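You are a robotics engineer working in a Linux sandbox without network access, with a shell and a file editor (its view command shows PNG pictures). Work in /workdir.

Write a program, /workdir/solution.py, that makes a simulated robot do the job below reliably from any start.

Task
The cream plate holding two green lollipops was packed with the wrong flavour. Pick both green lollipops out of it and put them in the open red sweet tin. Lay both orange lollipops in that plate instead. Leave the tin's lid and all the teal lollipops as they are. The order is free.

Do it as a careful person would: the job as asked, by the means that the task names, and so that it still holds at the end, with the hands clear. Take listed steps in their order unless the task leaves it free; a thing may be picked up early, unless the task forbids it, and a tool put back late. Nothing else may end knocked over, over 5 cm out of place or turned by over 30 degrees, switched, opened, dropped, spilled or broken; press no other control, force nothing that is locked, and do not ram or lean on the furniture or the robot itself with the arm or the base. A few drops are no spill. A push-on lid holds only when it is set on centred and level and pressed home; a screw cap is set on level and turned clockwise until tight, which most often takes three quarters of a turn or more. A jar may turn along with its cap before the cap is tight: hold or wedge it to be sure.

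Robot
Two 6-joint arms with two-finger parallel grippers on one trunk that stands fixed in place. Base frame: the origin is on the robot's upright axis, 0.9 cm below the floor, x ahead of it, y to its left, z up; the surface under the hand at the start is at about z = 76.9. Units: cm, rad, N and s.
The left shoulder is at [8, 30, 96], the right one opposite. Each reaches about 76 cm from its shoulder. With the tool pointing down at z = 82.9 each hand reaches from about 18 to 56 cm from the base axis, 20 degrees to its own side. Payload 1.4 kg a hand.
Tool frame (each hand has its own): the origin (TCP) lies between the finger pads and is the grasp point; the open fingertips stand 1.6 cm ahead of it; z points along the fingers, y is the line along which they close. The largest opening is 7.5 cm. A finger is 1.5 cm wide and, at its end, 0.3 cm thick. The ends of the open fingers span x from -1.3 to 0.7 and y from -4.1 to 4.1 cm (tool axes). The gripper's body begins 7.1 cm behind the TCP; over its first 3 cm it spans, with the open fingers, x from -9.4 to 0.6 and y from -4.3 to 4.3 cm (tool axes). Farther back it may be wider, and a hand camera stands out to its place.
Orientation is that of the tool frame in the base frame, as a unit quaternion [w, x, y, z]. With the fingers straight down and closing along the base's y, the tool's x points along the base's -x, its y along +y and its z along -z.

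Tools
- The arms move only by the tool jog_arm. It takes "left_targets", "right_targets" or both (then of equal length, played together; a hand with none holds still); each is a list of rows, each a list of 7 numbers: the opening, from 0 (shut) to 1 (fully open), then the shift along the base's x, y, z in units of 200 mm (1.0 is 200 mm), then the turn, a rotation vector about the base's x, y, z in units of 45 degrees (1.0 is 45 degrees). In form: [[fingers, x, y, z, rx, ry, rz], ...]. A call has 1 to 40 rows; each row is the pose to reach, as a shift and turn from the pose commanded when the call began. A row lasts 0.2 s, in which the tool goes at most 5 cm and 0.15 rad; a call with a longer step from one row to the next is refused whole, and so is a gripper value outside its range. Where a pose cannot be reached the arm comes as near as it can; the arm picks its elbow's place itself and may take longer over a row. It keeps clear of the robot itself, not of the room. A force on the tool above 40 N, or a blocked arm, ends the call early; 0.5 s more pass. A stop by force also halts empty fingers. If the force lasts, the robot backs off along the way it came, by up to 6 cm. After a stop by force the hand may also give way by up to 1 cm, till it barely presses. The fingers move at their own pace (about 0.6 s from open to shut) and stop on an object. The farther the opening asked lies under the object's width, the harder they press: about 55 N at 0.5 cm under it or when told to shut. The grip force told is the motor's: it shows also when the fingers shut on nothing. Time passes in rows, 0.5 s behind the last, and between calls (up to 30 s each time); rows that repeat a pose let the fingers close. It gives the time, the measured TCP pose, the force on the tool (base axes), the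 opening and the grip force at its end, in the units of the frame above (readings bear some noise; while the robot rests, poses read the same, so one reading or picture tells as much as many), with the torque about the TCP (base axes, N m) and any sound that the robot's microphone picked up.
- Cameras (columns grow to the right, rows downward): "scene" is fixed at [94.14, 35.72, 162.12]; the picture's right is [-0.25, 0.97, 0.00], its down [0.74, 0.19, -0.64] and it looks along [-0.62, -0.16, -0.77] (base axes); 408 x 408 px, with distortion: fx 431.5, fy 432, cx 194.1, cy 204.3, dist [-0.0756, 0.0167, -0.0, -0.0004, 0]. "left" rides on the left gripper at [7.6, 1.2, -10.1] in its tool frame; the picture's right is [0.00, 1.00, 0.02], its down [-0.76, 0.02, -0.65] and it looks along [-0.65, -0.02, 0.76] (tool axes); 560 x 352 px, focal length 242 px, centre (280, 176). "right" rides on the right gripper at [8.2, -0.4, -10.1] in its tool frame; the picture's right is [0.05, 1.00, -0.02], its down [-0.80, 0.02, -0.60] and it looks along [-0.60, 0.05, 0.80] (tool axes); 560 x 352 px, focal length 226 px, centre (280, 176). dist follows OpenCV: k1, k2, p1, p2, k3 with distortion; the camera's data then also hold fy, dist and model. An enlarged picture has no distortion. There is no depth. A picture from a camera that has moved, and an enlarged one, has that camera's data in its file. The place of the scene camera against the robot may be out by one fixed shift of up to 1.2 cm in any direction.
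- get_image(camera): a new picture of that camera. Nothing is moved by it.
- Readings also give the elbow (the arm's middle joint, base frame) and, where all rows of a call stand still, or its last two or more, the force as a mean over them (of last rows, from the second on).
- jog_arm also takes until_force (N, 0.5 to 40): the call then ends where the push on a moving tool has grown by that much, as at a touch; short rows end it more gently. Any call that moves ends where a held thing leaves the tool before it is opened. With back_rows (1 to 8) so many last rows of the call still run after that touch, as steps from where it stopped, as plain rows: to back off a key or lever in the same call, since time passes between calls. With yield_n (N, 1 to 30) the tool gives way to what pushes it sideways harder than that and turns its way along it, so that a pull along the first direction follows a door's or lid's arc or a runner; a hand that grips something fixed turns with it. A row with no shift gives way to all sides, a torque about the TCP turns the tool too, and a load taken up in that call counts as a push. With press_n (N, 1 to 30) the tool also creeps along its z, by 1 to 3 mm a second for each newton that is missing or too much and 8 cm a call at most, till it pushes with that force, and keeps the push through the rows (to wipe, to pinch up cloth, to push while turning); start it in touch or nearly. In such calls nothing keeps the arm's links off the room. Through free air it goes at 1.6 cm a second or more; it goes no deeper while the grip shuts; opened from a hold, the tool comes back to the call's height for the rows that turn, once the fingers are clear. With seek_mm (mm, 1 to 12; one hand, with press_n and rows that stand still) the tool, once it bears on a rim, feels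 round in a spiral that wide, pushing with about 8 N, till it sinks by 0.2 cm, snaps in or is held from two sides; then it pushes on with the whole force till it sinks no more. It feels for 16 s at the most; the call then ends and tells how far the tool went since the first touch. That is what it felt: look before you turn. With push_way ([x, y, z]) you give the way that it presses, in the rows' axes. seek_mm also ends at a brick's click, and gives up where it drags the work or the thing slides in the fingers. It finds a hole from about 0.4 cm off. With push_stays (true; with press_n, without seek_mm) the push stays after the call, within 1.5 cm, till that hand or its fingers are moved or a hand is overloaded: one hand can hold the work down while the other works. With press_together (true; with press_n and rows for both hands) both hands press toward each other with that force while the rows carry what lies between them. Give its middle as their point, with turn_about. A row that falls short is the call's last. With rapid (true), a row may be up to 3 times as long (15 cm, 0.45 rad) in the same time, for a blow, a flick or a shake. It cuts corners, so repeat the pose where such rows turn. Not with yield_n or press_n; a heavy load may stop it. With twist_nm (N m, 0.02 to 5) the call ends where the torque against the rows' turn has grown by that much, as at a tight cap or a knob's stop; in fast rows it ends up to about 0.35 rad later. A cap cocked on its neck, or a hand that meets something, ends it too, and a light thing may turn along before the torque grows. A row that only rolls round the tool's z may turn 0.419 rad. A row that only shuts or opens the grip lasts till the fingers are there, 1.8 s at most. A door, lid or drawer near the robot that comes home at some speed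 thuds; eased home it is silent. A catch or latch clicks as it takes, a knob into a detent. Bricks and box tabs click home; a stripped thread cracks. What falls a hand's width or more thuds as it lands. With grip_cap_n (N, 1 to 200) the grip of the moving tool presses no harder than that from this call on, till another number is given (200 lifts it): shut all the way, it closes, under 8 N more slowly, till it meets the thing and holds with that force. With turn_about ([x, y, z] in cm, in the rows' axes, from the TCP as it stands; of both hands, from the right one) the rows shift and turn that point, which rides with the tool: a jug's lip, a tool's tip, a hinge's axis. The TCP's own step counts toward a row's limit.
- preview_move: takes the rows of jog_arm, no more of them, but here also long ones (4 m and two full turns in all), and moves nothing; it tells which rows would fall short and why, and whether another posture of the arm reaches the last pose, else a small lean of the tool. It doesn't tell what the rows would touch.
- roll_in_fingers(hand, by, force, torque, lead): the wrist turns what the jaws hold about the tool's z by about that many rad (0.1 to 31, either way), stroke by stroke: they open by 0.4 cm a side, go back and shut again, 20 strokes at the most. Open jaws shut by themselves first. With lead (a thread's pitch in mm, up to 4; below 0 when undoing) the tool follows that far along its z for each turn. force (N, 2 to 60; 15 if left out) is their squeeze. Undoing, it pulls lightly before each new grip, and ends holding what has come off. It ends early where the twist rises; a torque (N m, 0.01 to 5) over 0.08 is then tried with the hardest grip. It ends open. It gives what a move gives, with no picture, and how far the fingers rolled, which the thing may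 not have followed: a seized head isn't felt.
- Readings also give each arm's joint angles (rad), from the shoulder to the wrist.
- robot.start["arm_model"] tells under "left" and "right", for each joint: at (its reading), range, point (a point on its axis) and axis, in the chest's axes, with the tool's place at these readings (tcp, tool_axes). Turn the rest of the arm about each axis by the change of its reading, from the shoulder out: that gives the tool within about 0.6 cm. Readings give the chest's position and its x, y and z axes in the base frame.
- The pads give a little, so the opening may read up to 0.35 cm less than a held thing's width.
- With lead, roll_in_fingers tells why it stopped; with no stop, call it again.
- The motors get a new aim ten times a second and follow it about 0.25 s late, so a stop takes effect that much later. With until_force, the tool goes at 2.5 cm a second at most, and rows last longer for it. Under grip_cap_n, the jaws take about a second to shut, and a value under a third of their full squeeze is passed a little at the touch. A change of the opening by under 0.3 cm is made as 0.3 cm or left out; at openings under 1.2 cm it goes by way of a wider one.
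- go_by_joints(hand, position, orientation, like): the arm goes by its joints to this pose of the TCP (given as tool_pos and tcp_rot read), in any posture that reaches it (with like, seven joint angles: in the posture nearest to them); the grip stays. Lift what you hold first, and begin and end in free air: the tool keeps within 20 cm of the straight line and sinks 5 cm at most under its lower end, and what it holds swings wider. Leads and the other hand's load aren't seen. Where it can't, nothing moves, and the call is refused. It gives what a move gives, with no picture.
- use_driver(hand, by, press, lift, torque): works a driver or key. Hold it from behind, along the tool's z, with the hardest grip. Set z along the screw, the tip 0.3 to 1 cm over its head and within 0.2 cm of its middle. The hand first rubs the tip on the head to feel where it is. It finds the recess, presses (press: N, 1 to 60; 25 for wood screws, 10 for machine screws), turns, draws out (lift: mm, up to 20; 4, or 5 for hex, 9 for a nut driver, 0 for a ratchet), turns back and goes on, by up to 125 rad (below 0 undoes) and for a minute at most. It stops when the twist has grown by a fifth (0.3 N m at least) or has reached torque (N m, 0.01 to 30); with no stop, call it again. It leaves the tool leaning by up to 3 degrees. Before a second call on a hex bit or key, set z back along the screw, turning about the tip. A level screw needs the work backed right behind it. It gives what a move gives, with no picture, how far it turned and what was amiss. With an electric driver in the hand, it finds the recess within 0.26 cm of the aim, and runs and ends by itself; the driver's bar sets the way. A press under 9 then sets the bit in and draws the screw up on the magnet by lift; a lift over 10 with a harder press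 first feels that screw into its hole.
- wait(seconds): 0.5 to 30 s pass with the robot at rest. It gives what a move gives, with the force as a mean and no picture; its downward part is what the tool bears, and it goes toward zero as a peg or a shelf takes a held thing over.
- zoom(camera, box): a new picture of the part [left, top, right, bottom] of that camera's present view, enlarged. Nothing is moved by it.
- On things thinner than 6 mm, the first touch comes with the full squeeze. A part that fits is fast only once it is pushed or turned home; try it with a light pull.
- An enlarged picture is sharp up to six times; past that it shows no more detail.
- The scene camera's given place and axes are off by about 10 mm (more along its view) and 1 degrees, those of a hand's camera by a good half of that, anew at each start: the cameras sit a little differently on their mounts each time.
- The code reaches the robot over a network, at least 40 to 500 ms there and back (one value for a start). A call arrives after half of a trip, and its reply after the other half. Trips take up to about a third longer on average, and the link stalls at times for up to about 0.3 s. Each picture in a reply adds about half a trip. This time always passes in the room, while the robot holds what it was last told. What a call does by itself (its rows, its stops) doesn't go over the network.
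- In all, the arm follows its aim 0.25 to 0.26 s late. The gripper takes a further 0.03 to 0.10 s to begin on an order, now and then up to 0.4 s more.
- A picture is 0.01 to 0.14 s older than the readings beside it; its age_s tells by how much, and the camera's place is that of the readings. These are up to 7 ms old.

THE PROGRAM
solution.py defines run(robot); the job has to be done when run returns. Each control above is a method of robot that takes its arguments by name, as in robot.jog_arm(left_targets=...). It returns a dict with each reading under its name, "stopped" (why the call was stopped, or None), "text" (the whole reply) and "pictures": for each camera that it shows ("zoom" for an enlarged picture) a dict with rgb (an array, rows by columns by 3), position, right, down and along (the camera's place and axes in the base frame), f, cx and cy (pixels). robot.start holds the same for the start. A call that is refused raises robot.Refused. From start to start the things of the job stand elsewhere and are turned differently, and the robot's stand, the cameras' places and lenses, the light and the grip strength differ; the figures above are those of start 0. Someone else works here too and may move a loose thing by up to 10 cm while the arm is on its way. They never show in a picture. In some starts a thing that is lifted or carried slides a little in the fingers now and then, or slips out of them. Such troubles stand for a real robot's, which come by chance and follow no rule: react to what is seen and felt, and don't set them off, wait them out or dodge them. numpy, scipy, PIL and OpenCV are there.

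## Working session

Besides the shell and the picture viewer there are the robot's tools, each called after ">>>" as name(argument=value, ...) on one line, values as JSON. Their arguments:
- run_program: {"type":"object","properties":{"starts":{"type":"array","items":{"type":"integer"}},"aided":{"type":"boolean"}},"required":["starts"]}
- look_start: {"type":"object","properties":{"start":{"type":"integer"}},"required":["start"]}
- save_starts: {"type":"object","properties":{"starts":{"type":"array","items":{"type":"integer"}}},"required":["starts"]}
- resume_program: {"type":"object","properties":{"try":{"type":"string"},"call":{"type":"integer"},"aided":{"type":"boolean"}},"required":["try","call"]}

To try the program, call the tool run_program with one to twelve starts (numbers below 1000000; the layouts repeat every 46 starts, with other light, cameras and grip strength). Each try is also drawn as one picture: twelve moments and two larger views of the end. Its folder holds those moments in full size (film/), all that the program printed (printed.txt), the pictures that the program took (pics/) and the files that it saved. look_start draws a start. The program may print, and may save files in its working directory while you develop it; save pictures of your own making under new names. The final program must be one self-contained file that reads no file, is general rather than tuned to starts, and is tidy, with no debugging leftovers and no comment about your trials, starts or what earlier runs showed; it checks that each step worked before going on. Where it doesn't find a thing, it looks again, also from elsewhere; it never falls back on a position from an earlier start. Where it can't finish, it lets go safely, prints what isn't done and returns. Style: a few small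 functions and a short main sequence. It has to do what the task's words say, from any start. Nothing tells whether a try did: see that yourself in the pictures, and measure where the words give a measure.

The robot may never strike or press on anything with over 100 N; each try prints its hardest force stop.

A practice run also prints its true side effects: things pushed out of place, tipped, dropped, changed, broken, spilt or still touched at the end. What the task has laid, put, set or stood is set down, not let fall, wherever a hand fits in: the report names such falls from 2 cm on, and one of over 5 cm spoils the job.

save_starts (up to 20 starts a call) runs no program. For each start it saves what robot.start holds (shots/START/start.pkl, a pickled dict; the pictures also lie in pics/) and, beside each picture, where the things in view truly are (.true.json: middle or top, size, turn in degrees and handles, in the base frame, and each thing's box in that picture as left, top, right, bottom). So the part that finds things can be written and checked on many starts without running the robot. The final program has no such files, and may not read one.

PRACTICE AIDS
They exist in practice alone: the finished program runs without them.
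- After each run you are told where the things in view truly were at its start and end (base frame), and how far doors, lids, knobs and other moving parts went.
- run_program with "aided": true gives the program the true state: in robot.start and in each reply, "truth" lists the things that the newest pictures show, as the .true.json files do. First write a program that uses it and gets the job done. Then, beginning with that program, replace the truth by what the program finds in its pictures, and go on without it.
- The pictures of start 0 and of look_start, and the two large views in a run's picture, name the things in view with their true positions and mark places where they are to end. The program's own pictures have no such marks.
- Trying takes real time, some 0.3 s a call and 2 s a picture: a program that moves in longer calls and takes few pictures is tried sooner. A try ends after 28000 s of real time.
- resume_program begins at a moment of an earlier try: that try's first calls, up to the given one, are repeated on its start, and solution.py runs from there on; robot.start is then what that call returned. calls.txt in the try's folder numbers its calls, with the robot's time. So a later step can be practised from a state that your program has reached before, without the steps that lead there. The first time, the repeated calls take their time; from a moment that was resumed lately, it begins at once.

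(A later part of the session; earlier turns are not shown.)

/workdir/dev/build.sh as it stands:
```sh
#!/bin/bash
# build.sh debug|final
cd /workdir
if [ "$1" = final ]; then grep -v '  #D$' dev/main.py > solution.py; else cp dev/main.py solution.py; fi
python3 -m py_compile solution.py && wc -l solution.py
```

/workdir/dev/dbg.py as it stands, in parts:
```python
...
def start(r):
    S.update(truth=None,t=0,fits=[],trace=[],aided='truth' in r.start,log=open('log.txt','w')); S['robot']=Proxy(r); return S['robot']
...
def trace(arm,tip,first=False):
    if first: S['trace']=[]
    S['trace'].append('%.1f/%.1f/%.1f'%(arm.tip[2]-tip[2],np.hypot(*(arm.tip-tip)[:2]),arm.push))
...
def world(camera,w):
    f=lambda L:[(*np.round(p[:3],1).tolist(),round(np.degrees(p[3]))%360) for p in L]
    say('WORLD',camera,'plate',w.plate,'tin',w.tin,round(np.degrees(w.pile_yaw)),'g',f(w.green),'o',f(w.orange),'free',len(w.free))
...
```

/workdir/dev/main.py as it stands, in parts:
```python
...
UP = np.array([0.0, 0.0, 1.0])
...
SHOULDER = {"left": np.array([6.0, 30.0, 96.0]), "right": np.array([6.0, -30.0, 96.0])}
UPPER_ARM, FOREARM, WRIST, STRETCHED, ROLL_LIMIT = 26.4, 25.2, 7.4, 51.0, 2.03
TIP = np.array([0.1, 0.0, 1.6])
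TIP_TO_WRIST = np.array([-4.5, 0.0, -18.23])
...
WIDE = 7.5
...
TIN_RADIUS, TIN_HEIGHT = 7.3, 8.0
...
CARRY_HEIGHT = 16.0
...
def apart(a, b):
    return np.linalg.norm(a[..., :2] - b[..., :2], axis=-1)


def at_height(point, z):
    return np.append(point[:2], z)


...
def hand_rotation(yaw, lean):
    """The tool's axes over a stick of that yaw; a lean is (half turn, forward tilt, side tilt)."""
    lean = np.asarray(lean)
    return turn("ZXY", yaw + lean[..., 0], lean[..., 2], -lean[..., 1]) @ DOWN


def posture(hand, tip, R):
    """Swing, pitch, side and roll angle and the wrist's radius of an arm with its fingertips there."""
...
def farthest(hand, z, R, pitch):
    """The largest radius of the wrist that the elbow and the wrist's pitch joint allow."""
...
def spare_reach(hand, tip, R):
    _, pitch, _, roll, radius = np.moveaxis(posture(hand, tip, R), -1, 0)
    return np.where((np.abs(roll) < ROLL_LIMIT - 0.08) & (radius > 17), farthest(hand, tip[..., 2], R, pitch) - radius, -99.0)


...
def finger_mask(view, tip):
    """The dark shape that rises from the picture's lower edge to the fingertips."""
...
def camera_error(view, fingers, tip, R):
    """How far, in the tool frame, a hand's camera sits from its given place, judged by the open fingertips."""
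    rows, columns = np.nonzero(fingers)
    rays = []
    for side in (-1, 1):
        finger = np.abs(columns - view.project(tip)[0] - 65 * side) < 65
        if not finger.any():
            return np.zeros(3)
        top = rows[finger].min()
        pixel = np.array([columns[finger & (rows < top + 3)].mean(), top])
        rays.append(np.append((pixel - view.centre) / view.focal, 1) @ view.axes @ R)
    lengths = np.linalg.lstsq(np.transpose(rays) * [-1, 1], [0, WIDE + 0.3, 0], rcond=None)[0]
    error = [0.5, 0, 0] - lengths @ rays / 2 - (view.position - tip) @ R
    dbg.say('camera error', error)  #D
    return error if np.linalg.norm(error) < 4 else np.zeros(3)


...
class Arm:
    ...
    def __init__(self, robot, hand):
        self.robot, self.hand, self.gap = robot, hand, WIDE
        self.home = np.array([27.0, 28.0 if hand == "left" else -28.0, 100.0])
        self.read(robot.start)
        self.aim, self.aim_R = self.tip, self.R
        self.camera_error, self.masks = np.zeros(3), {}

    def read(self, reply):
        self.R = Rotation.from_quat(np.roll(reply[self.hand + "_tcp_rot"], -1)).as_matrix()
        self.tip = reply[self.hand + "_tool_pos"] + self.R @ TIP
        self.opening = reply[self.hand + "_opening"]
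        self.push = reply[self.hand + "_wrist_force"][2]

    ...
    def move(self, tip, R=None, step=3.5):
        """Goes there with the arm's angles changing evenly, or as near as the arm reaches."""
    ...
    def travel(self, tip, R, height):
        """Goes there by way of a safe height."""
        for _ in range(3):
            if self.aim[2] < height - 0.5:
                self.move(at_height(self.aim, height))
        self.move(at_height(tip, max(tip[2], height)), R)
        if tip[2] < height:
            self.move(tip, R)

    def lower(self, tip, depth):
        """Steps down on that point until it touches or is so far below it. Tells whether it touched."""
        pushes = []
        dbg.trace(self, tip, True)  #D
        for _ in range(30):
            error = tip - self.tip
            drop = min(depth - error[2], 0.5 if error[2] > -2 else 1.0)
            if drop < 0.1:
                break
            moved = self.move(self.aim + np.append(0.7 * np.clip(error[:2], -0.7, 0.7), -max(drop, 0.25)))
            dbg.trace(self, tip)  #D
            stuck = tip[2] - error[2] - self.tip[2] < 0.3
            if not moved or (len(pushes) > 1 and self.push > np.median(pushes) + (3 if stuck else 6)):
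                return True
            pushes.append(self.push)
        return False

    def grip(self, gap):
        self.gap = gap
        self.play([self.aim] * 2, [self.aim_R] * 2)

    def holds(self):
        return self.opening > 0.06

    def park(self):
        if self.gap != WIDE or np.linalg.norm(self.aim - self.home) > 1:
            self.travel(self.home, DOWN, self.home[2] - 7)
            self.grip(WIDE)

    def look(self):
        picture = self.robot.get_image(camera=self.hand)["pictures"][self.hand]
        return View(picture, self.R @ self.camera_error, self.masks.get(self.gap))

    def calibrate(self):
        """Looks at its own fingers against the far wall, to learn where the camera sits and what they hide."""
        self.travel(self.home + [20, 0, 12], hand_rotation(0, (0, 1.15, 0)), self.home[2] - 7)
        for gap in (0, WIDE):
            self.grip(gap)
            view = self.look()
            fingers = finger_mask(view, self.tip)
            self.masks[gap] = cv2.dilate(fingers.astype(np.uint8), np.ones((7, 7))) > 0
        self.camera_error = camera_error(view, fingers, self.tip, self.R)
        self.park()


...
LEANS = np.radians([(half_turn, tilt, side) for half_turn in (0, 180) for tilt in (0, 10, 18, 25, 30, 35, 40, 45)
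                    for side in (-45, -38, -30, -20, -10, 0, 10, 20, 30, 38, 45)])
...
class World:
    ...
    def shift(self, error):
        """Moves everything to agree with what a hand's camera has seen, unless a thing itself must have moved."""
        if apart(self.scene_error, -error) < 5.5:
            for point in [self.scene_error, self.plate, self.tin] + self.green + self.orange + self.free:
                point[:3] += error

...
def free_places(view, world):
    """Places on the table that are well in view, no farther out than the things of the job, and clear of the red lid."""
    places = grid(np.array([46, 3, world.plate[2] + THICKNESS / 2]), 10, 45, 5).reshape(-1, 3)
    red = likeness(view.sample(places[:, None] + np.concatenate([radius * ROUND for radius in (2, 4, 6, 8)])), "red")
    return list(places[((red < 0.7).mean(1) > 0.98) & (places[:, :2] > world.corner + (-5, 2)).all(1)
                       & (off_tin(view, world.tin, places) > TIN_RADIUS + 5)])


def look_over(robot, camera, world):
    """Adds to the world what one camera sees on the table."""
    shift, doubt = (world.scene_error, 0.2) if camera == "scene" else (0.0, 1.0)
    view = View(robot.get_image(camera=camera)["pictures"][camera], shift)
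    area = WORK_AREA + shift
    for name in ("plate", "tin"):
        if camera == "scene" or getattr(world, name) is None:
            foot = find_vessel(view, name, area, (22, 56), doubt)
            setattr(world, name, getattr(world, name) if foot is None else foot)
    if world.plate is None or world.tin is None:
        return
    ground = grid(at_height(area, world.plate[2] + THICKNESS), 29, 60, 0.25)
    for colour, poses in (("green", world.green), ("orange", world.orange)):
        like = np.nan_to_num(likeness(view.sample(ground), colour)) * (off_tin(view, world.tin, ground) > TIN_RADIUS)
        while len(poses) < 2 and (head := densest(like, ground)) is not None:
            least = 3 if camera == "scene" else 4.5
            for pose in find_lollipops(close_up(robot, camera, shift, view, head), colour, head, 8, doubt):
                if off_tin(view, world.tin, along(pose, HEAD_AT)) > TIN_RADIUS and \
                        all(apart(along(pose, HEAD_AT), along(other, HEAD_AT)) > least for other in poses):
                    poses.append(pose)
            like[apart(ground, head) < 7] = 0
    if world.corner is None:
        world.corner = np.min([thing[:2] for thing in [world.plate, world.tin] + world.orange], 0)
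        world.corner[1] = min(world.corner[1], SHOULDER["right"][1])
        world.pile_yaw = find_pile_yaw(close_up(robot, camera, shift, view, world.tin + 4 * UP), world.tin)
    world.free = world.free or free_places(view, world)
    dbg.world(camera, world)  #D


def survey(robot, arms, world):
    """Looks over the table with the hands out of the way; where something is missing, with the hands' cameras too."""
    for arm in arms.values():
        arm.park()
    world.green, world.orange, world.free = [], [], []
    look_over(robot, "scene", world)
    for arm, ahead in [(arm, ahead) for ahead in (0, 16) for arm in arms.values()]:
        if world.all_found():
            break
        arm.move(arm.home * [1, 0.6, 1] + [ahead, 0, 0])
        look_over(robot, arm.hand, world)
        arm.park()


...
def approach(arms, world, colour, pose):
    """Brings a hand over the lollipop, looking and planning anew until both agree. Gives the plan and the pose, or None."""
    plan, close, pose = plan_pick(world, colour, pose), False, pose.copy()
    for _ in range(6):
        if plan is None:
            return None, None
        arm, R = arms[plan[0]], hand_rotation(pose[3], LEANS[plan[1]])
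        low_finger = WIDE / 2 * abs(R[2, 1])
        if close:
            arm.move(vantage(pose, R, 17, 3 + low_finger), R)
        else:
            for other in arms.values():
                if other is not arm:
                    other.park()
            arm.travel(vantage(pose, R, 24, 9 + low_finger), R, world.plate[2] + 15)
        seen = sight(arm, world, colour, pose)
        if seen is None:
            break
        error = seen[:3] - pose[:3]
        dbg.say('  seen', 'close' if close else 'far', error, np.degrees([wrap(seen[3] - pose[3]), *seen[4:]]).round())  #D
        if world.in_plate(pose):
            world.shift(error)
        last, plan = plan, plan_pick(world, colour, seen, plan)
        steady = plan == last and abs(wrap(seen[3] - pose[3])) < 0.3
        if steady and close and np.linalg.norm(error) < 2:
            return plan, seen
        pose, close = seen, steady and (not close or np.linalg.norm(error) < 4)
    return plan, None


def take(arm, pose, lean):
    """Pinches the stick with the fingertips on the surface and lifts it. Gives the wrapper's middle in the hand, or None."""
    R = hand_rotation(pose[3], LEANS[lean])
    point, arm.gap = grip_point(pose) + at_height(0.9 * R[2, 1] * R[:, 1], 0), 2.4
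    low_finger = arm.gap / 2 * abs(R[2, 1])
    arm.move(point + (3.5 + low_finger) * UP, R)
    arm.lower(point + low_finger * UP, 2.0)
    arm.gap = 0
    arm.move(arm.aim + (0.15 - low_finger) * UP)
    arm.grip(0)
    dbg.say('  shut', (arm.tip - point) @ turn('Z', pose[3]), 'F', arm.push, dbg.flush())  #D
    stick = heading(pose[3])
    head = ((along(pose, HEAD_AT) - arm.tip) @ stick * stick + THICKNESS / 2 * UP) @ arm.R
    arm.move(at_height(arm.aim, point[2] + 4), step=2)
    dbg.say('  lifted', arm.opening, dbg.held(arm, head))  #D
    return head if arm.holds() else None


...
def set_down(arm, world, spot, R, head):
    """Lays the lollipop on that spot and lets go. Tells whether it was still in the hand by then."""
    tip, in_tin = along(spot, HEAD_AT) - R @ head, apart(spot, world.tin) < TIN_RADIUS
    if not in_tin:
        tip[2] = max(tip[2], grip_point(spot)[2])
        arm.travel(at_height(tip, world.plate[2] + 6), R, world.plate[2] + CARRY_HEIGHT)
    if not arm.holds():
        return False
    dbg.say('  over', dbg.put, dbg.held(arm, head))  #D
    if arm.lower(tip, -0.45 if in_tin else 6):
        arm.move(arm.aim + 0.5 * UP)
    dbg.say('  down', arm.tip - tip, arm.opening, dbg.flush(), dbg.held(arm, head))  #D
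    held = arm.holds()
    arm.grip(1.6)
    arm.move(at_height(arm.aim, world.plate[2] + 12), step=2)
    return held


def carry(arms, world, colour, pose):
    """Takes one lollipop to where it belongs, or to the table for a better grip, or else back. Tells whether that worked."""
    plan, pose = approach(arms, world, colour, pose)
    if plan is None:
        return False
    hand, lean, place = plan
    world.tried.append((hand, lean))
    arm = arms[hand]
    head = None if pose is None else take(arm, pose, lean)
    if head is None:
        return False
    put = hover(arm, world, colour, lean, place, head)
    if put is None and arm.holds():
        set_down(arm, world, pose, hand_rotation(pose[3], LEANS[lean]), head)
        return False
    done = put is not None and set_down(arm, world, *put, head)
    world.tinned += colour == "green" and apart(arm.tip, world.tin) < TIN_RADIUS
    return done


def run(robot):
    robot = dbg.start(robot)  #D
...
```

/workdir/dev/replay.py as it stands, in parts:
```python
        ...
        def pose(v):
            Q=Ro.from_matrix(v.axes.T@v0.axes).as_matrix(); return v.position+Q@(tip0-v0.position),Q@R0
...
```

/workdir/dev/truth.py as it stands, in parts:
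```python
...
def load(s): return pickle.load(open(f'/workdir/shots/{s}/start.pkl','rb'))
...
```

```bash
cd /workdir && ls runs/013_start1/pics | wc -l && ls runs/013_start1/pics | grep png | tr '\n' ' ' | cut -c1-3000; echo; cat dev/pick.py dev/sheet.py; sed -n 1,5p runs/013_start1/calls.txt; head -30 runs/013_start1/log.txt | cut -c1-220
```

```text
180
000_left.png 000_right.png 000_scene.png 004_left.png 006_left.png 012_right.png 014_right.png 018_scene.png 019_zoom.png 020_zoom.png 021_zoom.png 022_zoom.png 026_left.png 028_left.png 043_left.png 047_scene.png 048_left.png 050_scene.png 051_left.png 053_left.png 054_left.png 066_left.png 073_scene.png 074_zoom.png 075_zoom.png 076_zoom.png 080_left.png 082_left.png 096_left.png 100_scene.png 101_left.png 103_scene.png 104_left.png 106_left.png 107_left.png 118_left.png 126_scene.png 127_zoom.png 128_zoom.png 132_right.png 134_right.png 151_right.png 156_scene.png 157_zoom.png 158_zoom.png 161_right.png 164_right.png 181_right.png 186_scene.png 189_right.png 202_right.png 210_scene.png 211_zoom.png 212_zoom.png 215_right.png 217_right.png 234_right.png 238_scene.png 239_zoom.png 240_zoom.png 243_right.png 245_right.png 260_right.png 265_scene.png 266_zoom.png 267_zoom.png 270_right.png 272_right.png 287_right.png 292_scene.png 293_zoom.png 294_zoom.png 297_right.png 299_right.png 315_right.png 320_scene.png 321_zoom.png 322_zoom.png 326_right.png 328_right.png 345_right.png 351_scene.png 352_zoom.png 353_zoom.png 356_right.png 358_right.png 375_right.png 379_scene.png 380_zoom.png 381_zoom.png 

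import sys,glob,cv2,numpy as np
# pick.py RUNDIR cols n1 n2 ...
d=sys.argv[1]; cols=int(sys.argv[2]); fs=[glob.glob(f'{d}/pics/{int(n):03d}_*.png')[0] for n in sys.argv[3:]]
w=1600//cols; h=w*352//560
ims=[]
for f in fs:
    im=cv2.imread(f); k=min(w/im.shape[1],h/im.shape[0]); im=cv2.resize(im,None,fx=k,fy=k,interpolation=cv2.INTER_AREA)
    o=np.zeros((h,w,3),np.uint8); o[:im.shape[0],:im.shape[1]]=im[:h,:w]
    cv2.putText(o,f.split('/')[-1][:-4],(3,15),0,0.5,(0,255,255),1); ims.append(o)
while len(ims)%cols: ims.append(np.zeros_like(ims[0]))
cv2.imwrite('/workdir/dev/m.png',np.vstack([np.hstack(ims[i:i+cols]) for i in range(0,len(ims),cols)]))
import sys,glob,cv2,numpy as np
d=sys.argv[1]; pat=sys.argv[2] if len(sys.argv)>2 else '*'
fs=sorted(glob.glob(f'{d}/pics/{pat}.png'))
if len(sys.argv)>3: fs=eval('fs'+sys.argv[3])
cols=int(sys.argv[4]) if len(sys.argv)>4 else 4
w=1600//cols; h=w*352//560
ims=[]
for f in fs:
    im=cv2.imread(f); k=min(w/im.shape[1],h/im.shape[0]); im=cv2.resize(im,None,fx=k,fy=k,interpolation=cv2.INTER_AREA)
    o=np.zeros((h,w,3),np.uint8); o[:im.shape[0],:im.shape[1]]=im[:h,:w]
    cv2.putText(o,f.split('/')[-1][:-4],(3,15),0,0.5,(0,255,255),1); ims.append(o)
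while len(ims)%cols: ims.append(np.zeros_like(ims[0]))
cv2.imwrite('/workdir/dev/m.png',np.vstack([np.hstack(ims[i:i+cols]) for i in range(0,len(ims),cols)]))
1 4.2 s jog_arm
2 5.6 s jog_arm
3 5.7 s get_image
4 7.2 s jog_arm
5 7.3 s get_image
    7 camera error [ 0.03 -0.34  0.37]
   12 STOPPED ['right hand out of reach, approached as far as the arm can: row 2 (row 2: joint 4 at its end (1 is at the shoulder); short by 1.1 cm and 0.0 rad)']
   15 camera error [-3.1  -1.01  3.62]
   19 WORLD scene plate [60.62 10.24 76.  ] tin [57.51 31.42 75.98] 175 g [(63.3, 11.5, 76.8, 81), (58.3, 11.5, 76.8, 81)] o [(49.6, -15.0, 76.8, 332), (69.2, -26.3, 76.7, 249)] free 31
   19 plan green [63.34 11.48 76.81  1.41] ('left', 95, 'tin') [180.   0.  20.] cost 2.0
   28   seen far [-2.56 -2.61  0.2 ] [-2. -1. -4.]
   30   seen close [-0.34  0.02  0.15] [-0. -1. -3.]
   40   shut [-0.09 -0.4   0.13] F 3.8 2.0/0.2/0.2 1.6/0.2/1.1 1.0/0.1/1.5 0.5/0.1/0.9 -0.0/0.0/1.2 -0.1/0.1/2.2 -0.2/0.1/4.5
   42   lifted 0.2 | true-head [-0.41  0.76 -0.87] yaw 81.0 tilt 6
   47   scene tin [-0.02  0.02 -0.04] q 1.13
   47   aim 16.0 [-0.76  1.35 -0.5 ] q 1.08
   47   pale 0.90
   49   scene tin [-0.04  0.01 -0.04] q 1.15
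   49   aim 16.0 [-0.03  0.08  0.04] q 1.00
   49   pale 0.88
   51   aim 11.5 [-0.23 -0.09 -0.35] q 0.99
   51   pale 0.90
   51   over yaw 170 lean [180.   0.  20.] cost 0.1 | true-head [ 0.01  0.07 -0.17] yaw 172.0 tilt 10 in tin [ 2.03 -0.4  12.9 ]
   60   down [-0.04  0.04  0.28] 0.2 4.5/0.1/0.4 4.0/0.2/0.9 2.9/0.1/1.9 2.0/0.1/2.0 1.1/0.0/1.5 0.7/0.0/1.4 0.3/0.1/2.0 | true-head [ 0.06  0.07 -0.18] yaw 172.0 tilt 10 in tin [ 1.73 -0.2   5.1 ]
   67 WORLD scene plate [56.87  9.18 75.51] tin [53.56 30.2  75.5 ] 175 g [(55.2, 10.5, 76.4, 80)] o [(45.7, -16.3, 76.3, 332), (65.3, -27.6, 76.2, 249)] free 29
   67 plan green [55.16 10.49 76.37  1.4 ] ('left', 94, 'tin') [180.   0.  10.] cost 0.2
   75   seen far [ 0.98 -1.5   0.41] [-0.  0. -2.]
   77   seen close [-0.12  0.   -0.07] [ 0.  1. -3.]
   86   shut [-0.03 -0.23  0.06] F 2.8 2.8/0.2/0.5 2.3/0.4/0.4 0.6/0.2/0.3 0.5/0.1/0.9 0.0/0.1/1.6 -0.1/0.0/3.4 -0.1/0.1/4.7
   87   lifted 0.17 | true-head [-0.21  1.21 -0.65] yaw 82.0 tilt 2
   92   scene tin [-0.02  0.   -0.04] q 1.15
   92   aim 16.0 [-0.54  1.61  0.06] q 0.94
   92   pale 0.86
   94   scene tin [-0.07 -0.03 -0.08] q 1.15
   94   aim 16.0 [-0.1   0.07  0.03] q 0.84
```

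```bash
cd /workdir && python3 dev/pick.py runs/013_start1 3 6 12 14 217 234 245 260 272 287
```

```text
(no output)
```

View /workdir/dev/m.png

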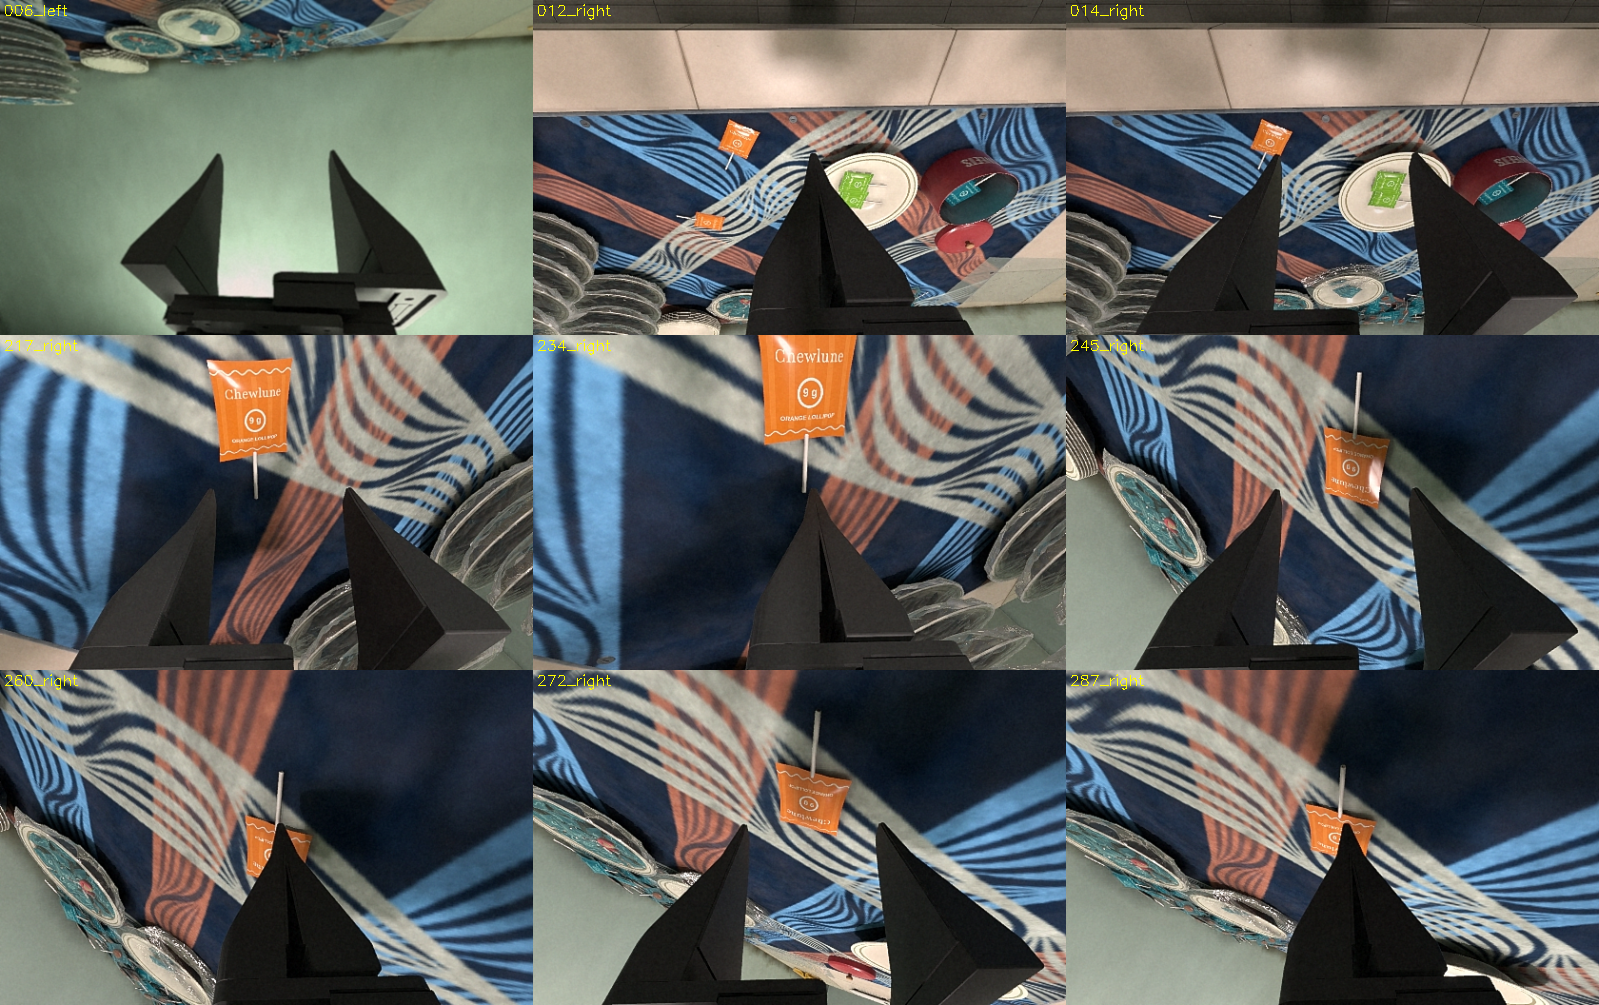

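```bash
cd /workdir && python3 - <<'E'
import pickle,numpy as np,sys
sys.path.insert(0,'dev')
import main as M
from scipy.spatial.transform import Rotation as Ro
np.set_printoptions(precision=2,suppress=True,linewidth=200)
for s in range(36):
    d=pickle.load(open(f'shots/{s}/start.pkl','rb'))
    out=[]
    for h in ('left','right'):
        R=Ro.from_quat(np.roll(d[h+'_tcp_rot'],-1)).as_matrix(); tip=np.array(d[h+'_tool_pos'])+R@M.TIP
        p=M.posture(h,tip,R)
        out.append(f"{tip} post {p} far {M.farthest(h,tip[2],R,p[1]):.0f}")
    print(s,*out)
d=pickle.load(open(f'shots/1/start.pkl','rb'))
print([ (k,d[k]) for k in d if 'joint' in k])
print([j['range'] for j in d['arm_model']['right']['joints']] if 'joints' in d['arm_model']['right'] else d['arm_model']['right'].keys())
E
grep -h WORLD runs/013_start25/log.txt | cut -c1-110; grep -n "def take" -A18 dev/main_v1.py
```

```text
0 [39.69 30.24 86.91] post [ 0.   -0.01  0.01 -0.01 38.08] far 50 [ 39.58 -29.93  86.84] post [-0.    0.    0.01  0.   38.08] far 50
1 [ 29.76  14.62 100.98] post [-0.49 -0.01 -0.01  0.49 32.05] far 27 [ 25.97  -8.29 100.92] post [ 0.73 -0.01 -0.   -0.73 32.61] far 27
2 [ 30.43  30.03 100.52] post [-0.01  0.    0.01 -0.   28.96] far 27 [ 27.92 -39.19 100.59] post [-0.33 -0.   -0.    0.34 27.92] far 27
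3 [ 30.57  30.02 101.2 ] post [ 0.   -0.   -0.01 -0.   29.04] far 27 [ 28.69 -17.06 101.29] post [ 0.45 -0.   -0.   -0.44 30.05] far 27
4 [ 26.47  45.61 100.6 ] post [ 0.55 -0.01  0.01 -0.55 29.36] far 29 [ 28.64 -16.74 100.83] post [ 0.45 -0.    0.01 -0.45 30.15] far 27
5 [ 30.55  29.98 100.51] post [-0.01 -0.    0.01 -0.   28.97] far 29 [ 26.63 -28.86 100.5 ] post [ 0.04  0.    0.01 -0.04 25.18] far 27
6 [ 30.46  30.   100.71] post [-0.01  0.    0.01 -0.   28.99] far 27 [ 28.86 -26.77 100.71] post [ 0.11 -0.01  0.01 -0.11 27.45] far 27
7 [ 30.52  30.28 101.74] post [ 0.01 -0.01  0.01 -0.01 28.91] far 27 [ 26.92 -19.48 101.7 ] post [ 0.39 -0.01  0.01 -0.39 27.37] far 27
8 [39.27 30.22 87.46] post [ 0.01  0.01  0.   -0.   37.99] far 50 [ 39.55 -30.25  86.84] post [-0.   -0.   -0.01  0.01 38.05] far 50
9 [39.74 30.38 86.91] post [ 0.01 -0.01  0.01 -0.   38.13] far 50 [ 39.15 -30.03  86.81] post [-0.    0.02  0.    0.   37.98] far 50
10 [39.82 29.93 86.95] post [ 0.   -0.01 -0.01 -0.01 38.18] far 50 [ 39.5  -30.28  86.82] post [-0.    0.   -0.01  0.   38.03] far 50
11 [ 30.52  29.97 101.66] post [-0.01 -0.    0.01 -0.   28.99] far 27 [ 28.47 -27.28 101.65] post [ 0.1  -0.01  0.01 -0.1  26.98] far 27
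12 [ 23.55  13.44 101.81] post [-0.64 -0.   -0.01  0.64 27.56] far 27 [ 39.58 -30.36  86.83] post [-0.01 -0.   -0.01  0.01 38.05] far 50
13 [ 30.46  29.97 101.74] post [-0.01 -0.    0.01 -0.   28.88] far 27 [ 27.49 -28.13 101.79] post [ 0.07 -0.    0.01 -0.07 26.01] far 27
14 [39.91 30.04 86.97] post [-0.   -0.01  0.01 -0.01 38.19] far 50 [ 39.66 -30.31  86.85] post [-0.01 -0.   -0.01  0.   38.08] far 50
15 [ 30.07  14.08 100.83] post [-0.51 -0.   -0.01  0.5  32.66] far 27 [ 25.76  -9.01 100.83] post [ 0.71 -0.01 -0.   -0.71 31.98] far 27
16 [39.68 30.09 86.92] post [ 0.01 -0.   -0.01 -0.   38.1 ] far 50 [ 39.6  -30.2   86.83] post [-0.   -0.   -0.01  0.   38.07] far 50
17 [ 24.69  11.33 101.46] post [-0.67 -0.   -0.01  0.67 29.68] far 27 [ 29.7  -15.79 101.77] post [ 0.47 -0.02 -0.   -0.47 31.17] far 27
18 [ 30.58  29.78 101.1 ] post [-0.01 -0.   -0.01 -0.   29.  ] far 27 [ 27.7  -18.24 101.1 ] post [ 0.42 -0.    0.01 -0.41 28.71] far 27
19 [ 23.4   48.72 101.55] post [ 0.7  -0.01  0.01 -0.7  28.64] far 27 [ 39.61 -30.1   86.83] post [ 0.   -0.   -0.01  0.01 38.08] far 50
20 [ 25.09  11.04 101.52] post [-0.68 -0.    0.01  0.68 30.24] far 27 [ 24.95 -10.81 101.41] post [ 0.69  0.01 -0.01 -0.69 30.58] far 27
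21 [ 27.94  27.86 101.06] post [-0.08 -0.    0.    0.08 26.5 ] far 27 [ 39.53 -30.3   86.84] post [-0.    0.   -0.01  0.01 38.06] far 50
22 [ 30.32  30.76 101.27] post [ 0.02 -0.01  0.01 -0.02 28.72] far 27 [ 39.65 -30.25  86.84] post [-0.   -0.   -0.01  0.   38.12] far 50
23 [ 30.45  30.23 100.7 ] post [ 0.   -0.    0.01 -0.   28.95] far 27 [ 28.86 -35.26 100.62] post [-0.19 -0.01  0.01  0.2  27.76] far 28
24 [39.49 29.82 86.82] post [-0.    0.   -0.01 -0.01 38.07] far 50 [ 39.6  -29.85  86.69] post [ 0.01 -0.   -0.    0.   38.07] far 50
25 [39.7  30.17 86.88] post [ 0.01 -0.   -0.01 -0.   38.12] far 50 [ 39.54 -29.99  86.81] post [ 0.    0.   -0.01  0.01 38.12] far 50
26 [ 30.44  29.95 101.71] post [-0.01 -0.    0.01 -0.   28.91] far 27 [ 29.4  -16.28 101.85] post [ 0.46 -0.02 -0.   -0.46 30.72] far 27
27 [ 29.19  26.58 101.03] post [-0.13 -0.    0.    0.13 27.88] far 27 [ 39.6  -30.09  86.84] post [ 0.   -0.   -0.01  0.   38.1 ] far 50
28 [ 25.17   9.84 101.53] post [-0.71  0.01  0.    0.7  31.23] far 27 [ 39.68 -30.03  86.83] post [ 0.   -0.   -0.01  0.   38.1 ] far 50
29 [ 27.3   19.4  101.79] post [-0.39 -0.    0.01  0.4  27.83] far 27 [ 39.78 -29.64  86.9 ] post [ 0.01 -0.01  0.01  0.   38.14] far 50
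30 [ 24.77  11.53 101.33] post [-0.67 -0.    0.01  0.67 29.71] far 27 [ 25.82  -9.65 101.36] post [ 0.7  -0.03 -0.   -0.7  31.17] far 27
31 [ 27.62  44.14 100.75] post [ 0.49 -0.    0.01 -0.48 29.64] far 27 [ 29.59 -15.06 101.12] post [ 0.49 -0.    0.01 -0.48 31.76] far 27
32 [ 30.94  30.   101.75] post [-0.01 -0.02  0.01 -0.   29.  ] far 27 [ 27.14 -19.35 101.84] post [ 0.39 -0.01  0.01 -0.39 27.49] far 27
33 [ 30.57  29.72 101.29] post [-0.01 -0.01 -0.01 -0.01 28.96] far 27 [ 29.35 -26.28 101.24] post [ 0.13 -0.01  0.01 -0.13 27.94] far 27
34 [ 21.38  50.22 101.77] post [ 0.79 -0.01  0.01 -0.78 28.24] far 27 [ 39.66 -30.16  86.83] post [-0.   -0.   -0.01  0.   38.13] far 50
35 [ 30.53  30.03 101.7 ] post [-0.01 -0.01  0.01 -0.   28.92] far 27 [ 27.34 -27.97 101.77] post [ 0.07  0.01  0.01 -0.07 26.16] far 27
[('left_joint angles', [0.492, 0.199, 0.0, 1.422, 1.513, 1.56, 0.489]), ('right_joint angles', [0.728, 0.223, 0.0, 1.395, 1.518, 1.574, 0.726])]
dict_keys(['at', 'range', 'point', 'axis', 'slides', 'tcp', 'tool_axes'])
   24 WORLD scene plate [55.63  7.97 76.05] tin [51.38 32.95 75.99] 175 g [(57.2, 10.7, 76.8, 352), (56.6, 5.3
   82 WORLD scene plate [55.03  4.41 77.67] tin [50.95 30.05 77.57] 175 g [(41.3, 14.7, 78.5, 66), (55.8, 1.7,
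  134 WORLD scene plate [55.16  4.83 76.66] tin [51.09 30.44 76.59] 175 g [(56.0, 2.1, 77.5, 350)] o [(42.2, -
  190 WORLD scene plate [55.62  4.07 77.34] tin [51.24 30.39 77.27] 175 g [(42.6, 17.4, 78.2, 64)] o [(42.4, -
  239 WORLD scene plate [55.62  4.2  76.37] tin [51.24 30.52 76.3 ] 175 g [] o [(42.4, -15.7, 77.1, 74), (59.2
  291 WORLD scene plate [55.53  4.18 76.35] tin [51.24 30.52 76.3 ] 175 g [] o [(53.1, 2.0, 77.2, 152), (59.1,
  359 WORLD scene plate [53.14  2.64 76.36] tin [51.24 30.52 76.31] 175 g [] o [(51.0, 5.0, 77.1, 194), (51.2,
665:def take(arm, pose, lean):
666-    """Pinches the stick with the fingertips on the surface and lifts it. Gives the wrapper's middle in the hand, or None."""
667-    R = hand_rotation(pose[3], LEANS[lean])
668-    point, arm.gap = grip_point(pose), 2.6
669-    low_finger = arm.gap / 2 * abs(R[2, 1])
670-    arm.move(point + (3.5 + low_finger) * UP, R)
671-    arm.lower(point + low_finger * UP, 1.0)
672-    arm.gap = 0
673-    arm.move(arm.aim - (0.2 + low_finger) * UP)
674-    arm.grip(0)
675-    dbg.say('  shut', (arm.tip - point) @ turn('Z', pose[3]), 'F', arm.push, dbg.flush())  #D
676-    stick = heading(pose[3])
677-    head = ((along(pose, HEAD_AT) - arm.tip) @ stick * stick + THICKNESS / 2 * UP) @ arm.R
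678-    arm.move(point + 4 * UP, step=2)
679-    dbg.say('  lifted', arm.opening, dbg.held(arm, head))  #D
680-    return head if arm.holds() else None
681-
682-
683-def aim_at(arm, world, colour, lean, place):
```

```bash
cd /workdir && grep -h "camera error" runs/01[0-3]*/log.txt | awk '{$1="";print}' | tr '\n' ';' | sed 's/camera error//g' ; echo; cat dev/t12.py
```

```text
  [-0.7 -0.09 0.58];  [-0.15 0.15 0.71];  [ 0.21 -0.88 0.08];  [ 0.07 0.22 -0.03];  [-0.7 -0.11 0.56];  [-0.14 0.19 0.71];  [-0.23 0.66 0.02];  [-0.97 0.01 0.48];  [-5.44 0.38 4.66];  [ 0.5 0.33 -0.37];  [-0.4 0.17 -0.26];  [-0.1 -0.19 0.04];  [-0.13 -0.14 0.62];  [ 0. 0.01 -0.18];  [-0.68 -0.1 0.53];  [-0.15 0.18 0.72];  [-0.41 0.06 0.39];  [ 0.5 0.33 -0.37];  [-0.15 -0.08 0.31];  [-0.19 0.28 -0.02];  [-0.75 0.4 0.53];  [-0.08 0.01 -0.04];  [ 0.03 -0.34 0.37];  [-3.1 -1.01 3.62];  [ 0.93 -0.23 -0.25];  [-1.2 -0.12 0.88];  [ 0.32 -0.42 0.15];  [0.36 0.42 0.18];  [-0.68 -0.1 0.53];  [-0.15 0.18 0.72];  [0.18 0.26 0.38];  [ 0.05 -0.3 0.19];  [-0.76 0.39 0.53];  [-0.11 0.04 -0.01];
import sys,numpy as np,time
sys.path.insert(0,'/workdir/dev'); import truth, main as M, dbg
dbg.say=lambda *a:None
for s in range(36):
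    S=truth.sort(truth.things(s)); st=truth.load(s); w=M.World()
    P=lambda t:np.array([*t['centre'],np.radians(t['yaw']),0,0])
    w.plate=M.at_height(np.array(S['plate']['centre']),S['table']); w.tin=M.at_height(np.array(S['tin']['centre']),S['table']); w.pile_yaw=np.pi
    w.green=[P(t) for t in S['green']]; w.orange=[P(t) for t in S['orange']]
    w.corner=np.minimum(np.min([t[:2] for t in [w.plate,w.tin]+w.orange],0),(99,-30))
    w.free=M.free_places(M.View(st['pictures']['scene']),w); line=f'{s:2d} free {len(w.free):2d}'
    for c,L in (('green',w.green),('orange',w.orange)):
        for p in L:
            pl=M.plan_pick(w,c,p)
            if pl is None: line+=' | NONE'; continue
            sp=M.spots_for(w,c,pl[2]); cost=M.carry_costs(w,p[None],sp)[0][['left','right'].index(pl[0]),pl[1]]; put=M.plan_put(w,pl[0],pl[1],sp)
            line+=' | %s %s %s %.1f'%(pl[0][0],'/'.join('%d'%round(x) for x in np.degrees(M.LEANS[pl[1]])),pl[2] if pl[2]!='table' else 'T(%d,%d)'%tuple(put[0][:2]),cost)
    print(line)
```

```bash
cd /workdir && cp dev/main.py dev/main_v2.py && python3 - <<'E'
import re
p='dev/main.py'; s=open(p).read()
def rep(a,b):
    global s
    assert s.count(a)==1,(s.count(a),a); s=s.replace(a,b)
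rep('''UPPER_ARM, FOREARM,''','''HOME = {"left": np.array([24.0, 36.0, 100.0]), "right": np.array([24.0, -36.0, 100.0])}
UPPER_ARM, FOREARM,''')
rep('''    _, pitch, _, roll, radius = np.moveaxis(posture(hand, tip, R), -1, 0)
    return np.where((np.abs(roll) < ROLL_LIMIT - 0.08) & (radius > 17), farthest(hand, tip[..., 2], R, pitch) - radius, -99.0)
''','''    """How much farther out the wrist could go; far below zero where it can't roll so or meets the parked arm."""
    _, pitch, _, roll, radius = np.moveaxis(posture(hand, tip, R), -1, 0)
    clear = apart(tip + R @ TIP_TO_WRIST, HOME[hand] * (1, -1, 1)) > 23
    possible = clear & (np.abs(roll) < ROLL_LIMIT - 0.08) & (radius > 17)
    return np.where(possible, farthest(hand, tip[..., 2], R, pitch) - radius, -99.0)
''')
rep('''        self.home = np.array([27.0, 28.0 if hand == "left" else -28.0, 100.0])
''','''        self.home = HOME[hand]
''')
rep('''        for _ in range(3):
            if self.aim[2] < height - 0.5:
                self.move(at_height(self.aim, height))
        self.move(at_height(tip, max(tip[2], height)), R)
        if tip[2] < height:
            self.move(tip, R)
''','''        for _ in range(3):
            if self.aim[2] > height - 0.5 or self.move(at_height(self.aim, height)):
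                break
        for _ in range(3):
            if self.move(at_height(tip, max(tip[2], height)), R):
                return tip[2] >= height or self.move(tip, R)
        return False
''')
rep('''        """Goes there by way of a safe height."""''','''        """Goes there by way of a safe height, starting afresh where a move is cut short."""''')
rep('''        pushes = []
        dbg.trace(self, tip, True)  #D
''','''        pushes, stuck = [], 0
        dbg.trace(self, tip, True)  #D
''')
rep('''            moved = self.move(self.aim + np.append(0.7 * np.clip(error[:2], -0.7, 0.7), -max(drop, 0.25)))
            dbg.trace(self, tip)  #D
            stuck = tip[2] - error[2] - self.tip[2] < 0.3
            if not moved or (len(pushes) > 1 and self.push > np.median(pushes) + (3 if stuck else 6)):
                return True
            pushes.append(self.push)
        return False
''','''            sideways = np.clip(error[:2], -0.7, 0.7) * (0.7 if stuck < 2 else 0)
            if not self.move(self.aim + np.append(sideways, -max(drop, 0.25))):
                break
            dbg.trace(self, tip)  #D
            stuck = stuck + 1 if tip[2] - error[2] - self.tip[2] < 0.3 else 0
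            if stuck > 5 or (len(pushes) > 1 and self.push > np.median(pushes) + (3 if stuck else 6)):
                return True
            if not stuck or len(pushes) < 3:
                pushes.append(self.push)
        return False
''')
rep('''        self.travel(self.home + [20, 0, 12], hand_rotation(0, (0, 1.15, 0)), self.home[2] - 7)
        for gap in (0, WIDE):
            self.grip(gap)
            view = self.look()
            fingers = finger_mask(view, self.tip)
            self.masks[gap] = cv2.dilate(fingers.astype(np.uint8), np.ones((7, 7))) > 0
        self.camera_error = camera_error(view, fingers, self.tip, self.R)
        self.park()
''','''        for tilt, height in ((1.15, 112), (1.6, 122), (0.9, 108)):
            self.travel(np.array([47, 0.8 * self.home[1], height]), hand_rotation(0, (0, tilt, 0)), self.home[2])
            masks = {}
            for gap in (0, WIDE):
                self.grip(gap)
                view = self.look()
                fingers = finger_mask(view, self.tip)
                masks[gap] = cv2.dilate(fingers.astype(np.uint8), np.ones((7, 7))) > 0
            error = camera_error(view, fingers, self.tip, self.R)
            if error is not None:
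                self.camera_error, self.masks = error, masks
                break
        self.park()
''')
rep('''            return np.zeros(3)
        top =''','''            return None
        top =''')
rep('''    return error if np.linalg.norm(error) < 4 else np.zeros(3)''','''    return error if np.linalg.norm(error) < 2.5 else None''')
rep('''sits from its given place, judged by the open fingertips."""''','''sits from its given place, judged by the open fingertips, or None."""''')
rep('''        arm.move(arm.home * [1, 0.6, 1] + [ahead, 0, 0])''','''        arm.move(arm.home * [1, 0.45, 1] + [ahead, 0, 0])''')
rep('''for ahead in (0, 16) for arm''','''for ahead in (3, 19) for arm''')
rep('''    arm.lower(point + low_finger * UP, 2.0)
    arm.gap = 0
    arm.move(arm.aim + (0.15 - low_finger) * UP)
''','''    if not arm.lower(point + low_finger * UP, 2.5) and arm.tip[2] > point[2] + 1.5:
        return None
    arm.gap = 0
    arm.move(arm.aim - (0.1 + low_finger) * UP)
''')
rep('''    """Lays the lollipop on that spot and lets go. Tells whether it was still in the hand by then."""''',
'''    """Lays the lollipop on that spot and lets go. Tells whether it got there; if the hand didn't, it holds on."""''')
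rep('''        arm.travel(at_height(tip, world.plate[2] + 6), R, world.plate[2] + CARRY_HEIGHT)
    if not arm.holds():
        return False
''','''        arm.travel(at_height(tip, world.plate[2] + 6), R, world.plate[2] + CARRY_HEIGHT)
    if not arm.holds() or apart(arm.tip, tip) > 4:
        return False
''')
rep('''        arm.move(arm.aim + 0.5 * UP)
    dbg.say('  down',''','''        arm.move(arm.aim + 0.5 * UP)
    elif arm.tip[2] > tip[2] + 1.5:
        return False
    dbg.say('  down',''')
rep('''    if put is None and arm.holds():
        set_down(arm, world, pose, hand_rotation(pose[3], LEANS[lean]), head)
        return False
    done = put is not None and set_down(arm, world, *put, head)
    world.tinned += colour == "green" and apart(arm.tip, world.tin) < TIN_RADIUS
    return done
''','''    done = put is not None and set_down(arm, world, *put, head)
    if not done and arm.holds():
        set_down(arm, world, pose, hand_rotation(pose[3], LEANS[lean]), head)
    world.tinned += colour == "green" and apart(arm.tip, world.tin) < TIN_RADIUS
    return done
''')
rep('''    for arm in arms.values():
        arm.calibrate()
''','''    for arm in arms.values():
        arm.park()
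    for arm in arms.values():
        arm.calibrate()
''')
open(p,'w').write(s)
E
dev/build.sh debug && python3 dev/t12.py
```

```text
827 solution.py
 0 free 52 | l 180/0/0 tin 0.0 | l 180/0/0 tin 0.0 | l 0/18/10 plate 0.8 | l 180/10/10 plate 0.4
 1 free 30 | l 180/0/10 tin 0.2 | l 180/0/20 tin 0.9 | r 0/10/10 plate 1.6 | r 0/10/20 plate 1.9
 2 free 34 | r 0/0/10 T(56,-37) 3.3 | r 0/10/0 T(56,-37) 3.4 | r 0/0/0 plate 0.0 | r 0/18/10 plate 0.8
 3 free 51 | r 0/30/20 T(41,8) 6.5 | r 0/30/10 T(41,3) 5.0 | r 0/10/-10 plate 0.4 | r 0/25/-10 plate 1.3
 4 free 36 | l 180/0/0 tin 0.0 | l 180/0/0 tin 0.0 | r 0/0/0 plate 0.0 | r 0/25/-10 plate 1.5
 5 free 48 | r 0/0/0 T(51,-32) 3.2 | r 0/0/0 T(51,-32) 3.2 | r 180/0/0 plate 0.0 | r 0/30/0 plate 1.7
 6 free 33 | l 0/25/-10 T(51,28) 4.0 | l 0/25/-20 T(51,33) 5.1 | r 0/18/10 plate 0.8 | r 180/0/0 plate 0.0
 7 free 17 | l 0/30/-10 T(51,38) 5.3 | l 0/30/-20 T(51,38) 6.6 | r 180/10/0 plate 0.1 | r 0/18/20 plate 2.6
 8 free 48 | r 180/18/10 tin 0.8 | r 180/18/10 tin 0.8 | r 0/18/0 plate 0.6 | r 180/0/0 plate 0.0
 9 free 39 | r 0/10/10 T(36,-12) 5.4 | r 0/18/0 T(36,-12) 5.1 | r 180/0/0 plate 0.0 | r 180/0/0 plate 0.0
10 free 33 | r 0/10/0 T(51,-32) 4.5 | r 0/10/0 T(51,-32) 4.5 | r 0/10/-10 plate 0.3 | r 180/18/0 plate 0.5
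11 free 40 | r 180/18/0 tin 0.5 | r 180/10/10 tin 0.4 | r 180/0/0 plate 0.0 | r 0/10/0 plate 0.3
12 free 51 | l 180/0/-10 tin 0.5 | l 0/10/10 T(36,8) 2.7 | l 180/10/10 plate 0.3 | r 180/0/-10 plate 0.8
13 free 30 | r 180/0/10 tin 0.8 | r 180/0/10 tin 0.8 | r 0/0/0 plate 0.0 | r 0/10/0 plate 0.1
14 free 22 | l 180/18/-20 tin 2.1 | l 180/18/-10 tin 0.8 | r 180/0/0 plate 0.0 | r 180/10/0 plate 0.1
15 free 39 | l 180/0/0 tin 0.0 | l 180/0/0 tin 0.0 | r 180/0/-10 plate 0.2 | r 180/0/-10 plate 0.2
16 free 39 | l 0/25/-10 T(46,28) 4.1 | r 0/10/0 T(36,-27) 5.1 | r 180/0/0 plate 0.0 | r 0/10/10 plate 0.3
17 free 27 | l 180/18/0 tin 0.6 | l 180/10/0 tin 0.3 | r 0/10/10 plate 0.5 | r 180/10/-10 plate 0.5
18 free 35 | r 180/25/0 tin 4.7 | r 180/18/10 tin 3.6 | r 180/0/0 plate 0.0 | r 0/18/0 plate 0.5
19 free 41 | l 0/10/-20 T(41,-22) 7.5 | l 0/10/-20 T(41,-22) 7.2 | l 0/0/10 plate 0.2 | r 0/18/10 plate 1.4
20 free 32 | l 180/25/-10 tin 2.5 | l 180/25/0 tin 1.7 | r 180/18/-10 plate 0.8 | r 0/25/10 plate 1.9
21 free 51 | l 180/0/0 tin 0.0 | l 180/0/0 tin 0.0 | l 180/0/0 plate 0.0 | l 180/0/20 plate 1.3
22 free 46 | l 0/10/-10 T(41,-12) 3.4 | l 0/10/-10 T(41,-12) 3.4 | l 0/10/-10 plate 0.3 | r 180/35/0 plate 2.9
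23 free 43 | r 0/10/0 T(41,-37) 4.8 | r 0/10/0 T(41,-37) 4.8 | r 0/18/-10 plate 0.8 | r 180/0/0 plate 0.0
24 free 41 | l 180/0/0 tin 0.0 | l 180/0/0 tin 0.0 | l 180/0/-10 plate 0.3 | r 180/10/-10 plate 0.4
25 free 39 | l 0/25/0 T(41,18) 3.9 | l 0/25/-10 T(41,18) 4.3 | r 0/0/-10 plate 0.6 | r 180/18/-10 plate 0.7
26 free 29 | l 180/0/-20 tin 1.4 | l 180/10/-10 tin 0.7 | r 0/0/0 plate 0.1 | r 180/0/-38 plate 4.7
27 free 64 | l 180/0/0 tin 0.0 | l 180/0/0 tin 0.0 | l 0/0/0 plate 0.0 | l 0/35/0 plate 3.0
28 free 28 | l 180/0/10 tin 0.7 | l 180/0/30 tin 3.2 | r 180/10/-10 plate 1.3 | r 180/10/-10 plate 1.3
29 free 56 | l 180/0/0 tin 0.0 | l 180/0/0 tin 0.0 | l 180/0/0 plate 0.1 | r 0/10/10 plate 0.3
30 free 15 | r 0/25/30 T(51,-12) 48.5 | r 0/35/10 T(51,-12) 39.5 | r 0/10/-10 plate 1.2 | r 0/35/20 plate 5.9
31 free 44 | l 0/18/0 T(46,38) 3.3 | l 0/18/-10 T(46,38) 3.6 | r 180/0/0 plate 0.0 | r 180/0/0 plate 0.0
32 free 19 | l 180/10/20 tin 3.5 | r 180/0/30 tin 5.6 | r 0/10/-10 plate 0.4 | r 0/0/20 plate 0.9
33 free 46 | r 180/0/10 tin 1.8 | r 180/10/20 tin 1.7 | r 180/0/-10 plate 0.2 | r 0/18/10 plate 0.7
34 free 58 | l 0/10/-10 T(36,8) 2.8 | l 0/18/0 T(36,8) 2.9 | l 180/10/0 plate 0.1 | l 180/25/20 plate 2.4
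35 free 45 | r 180/18/10 tin 2.3 | l 180/18/-10 tin 1.0 | r 0/18/0 plate 0.6 | r 0/18/-10 plate 0.7
```

```bash
cd /workdir && python3 - <<'E'
p='dev/main.py'; s=open(p).read()
def rep(a,b):
    global s
    assert s.count(a)==1,(s.count(a),a); s=s.replace(a,b)
rep("[self.scene_error, self.plate, self.tin] + self.green","[self.scene_error, self.corner, self.plate, self.tin] + self.green")
rep("(places[:, :2] > world.corner + (-5, 2)).all(1)","(places[:, :2] > world.corner[:2] + (-7.5, 2)).all(1)")
rep("np.min([thing[:2] for thing in","np.min([thing[:3] for thing in")
open(p,'w').write(s)
E
dev/build.sh debug && python3 dev/t12.py | awk '{print}' | grep -E "^ ?(3|7|9|19|30|32) "
```

```text
827 solution.py
 3 free 51 | r 0/30/20 T(41,8) 6.5 | r 0/30/10 T(41,3) 5.0 | r 0/10/-10 plate 0.4 | r 0/25/-10 plate 1.3
 7 free 25 | l 0/30/-10 T(46,33) 5.3 | r 0/18/0 T(46,-27) 6.4 | r 180/10/0 plate 0.1 | r 0/18/20 plate 2.6
 9 free 39 | r 0/10/10 T(36,-12) 5.4 | r 0/18/0 T(36,-12) 5.1 | r 180/0/0 plate 0.0 | r 180/0/0 plate 0.0
19 free 57 | l 0/10/-10 T(36,23) 2.8 | l 0/18/0 T(36,23) 3.0 | l 0/0/10 plate 0.2 | r 0/18/10 plate 1.4
30 free 25 | r 0/25/30 T(46,-12) 9.7 | r 0/25/20 T(46,-12) 6.8 | r 0/10/-10 plate 1.2 | r 0/35/20 plate 5.9
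32 free 19 | l 180/10/20 tin 3.5 | r 180/0/30 tin 5.6 | r 0/10/-10 plate 0.4 | r 0/0/20 plate 0.9
```

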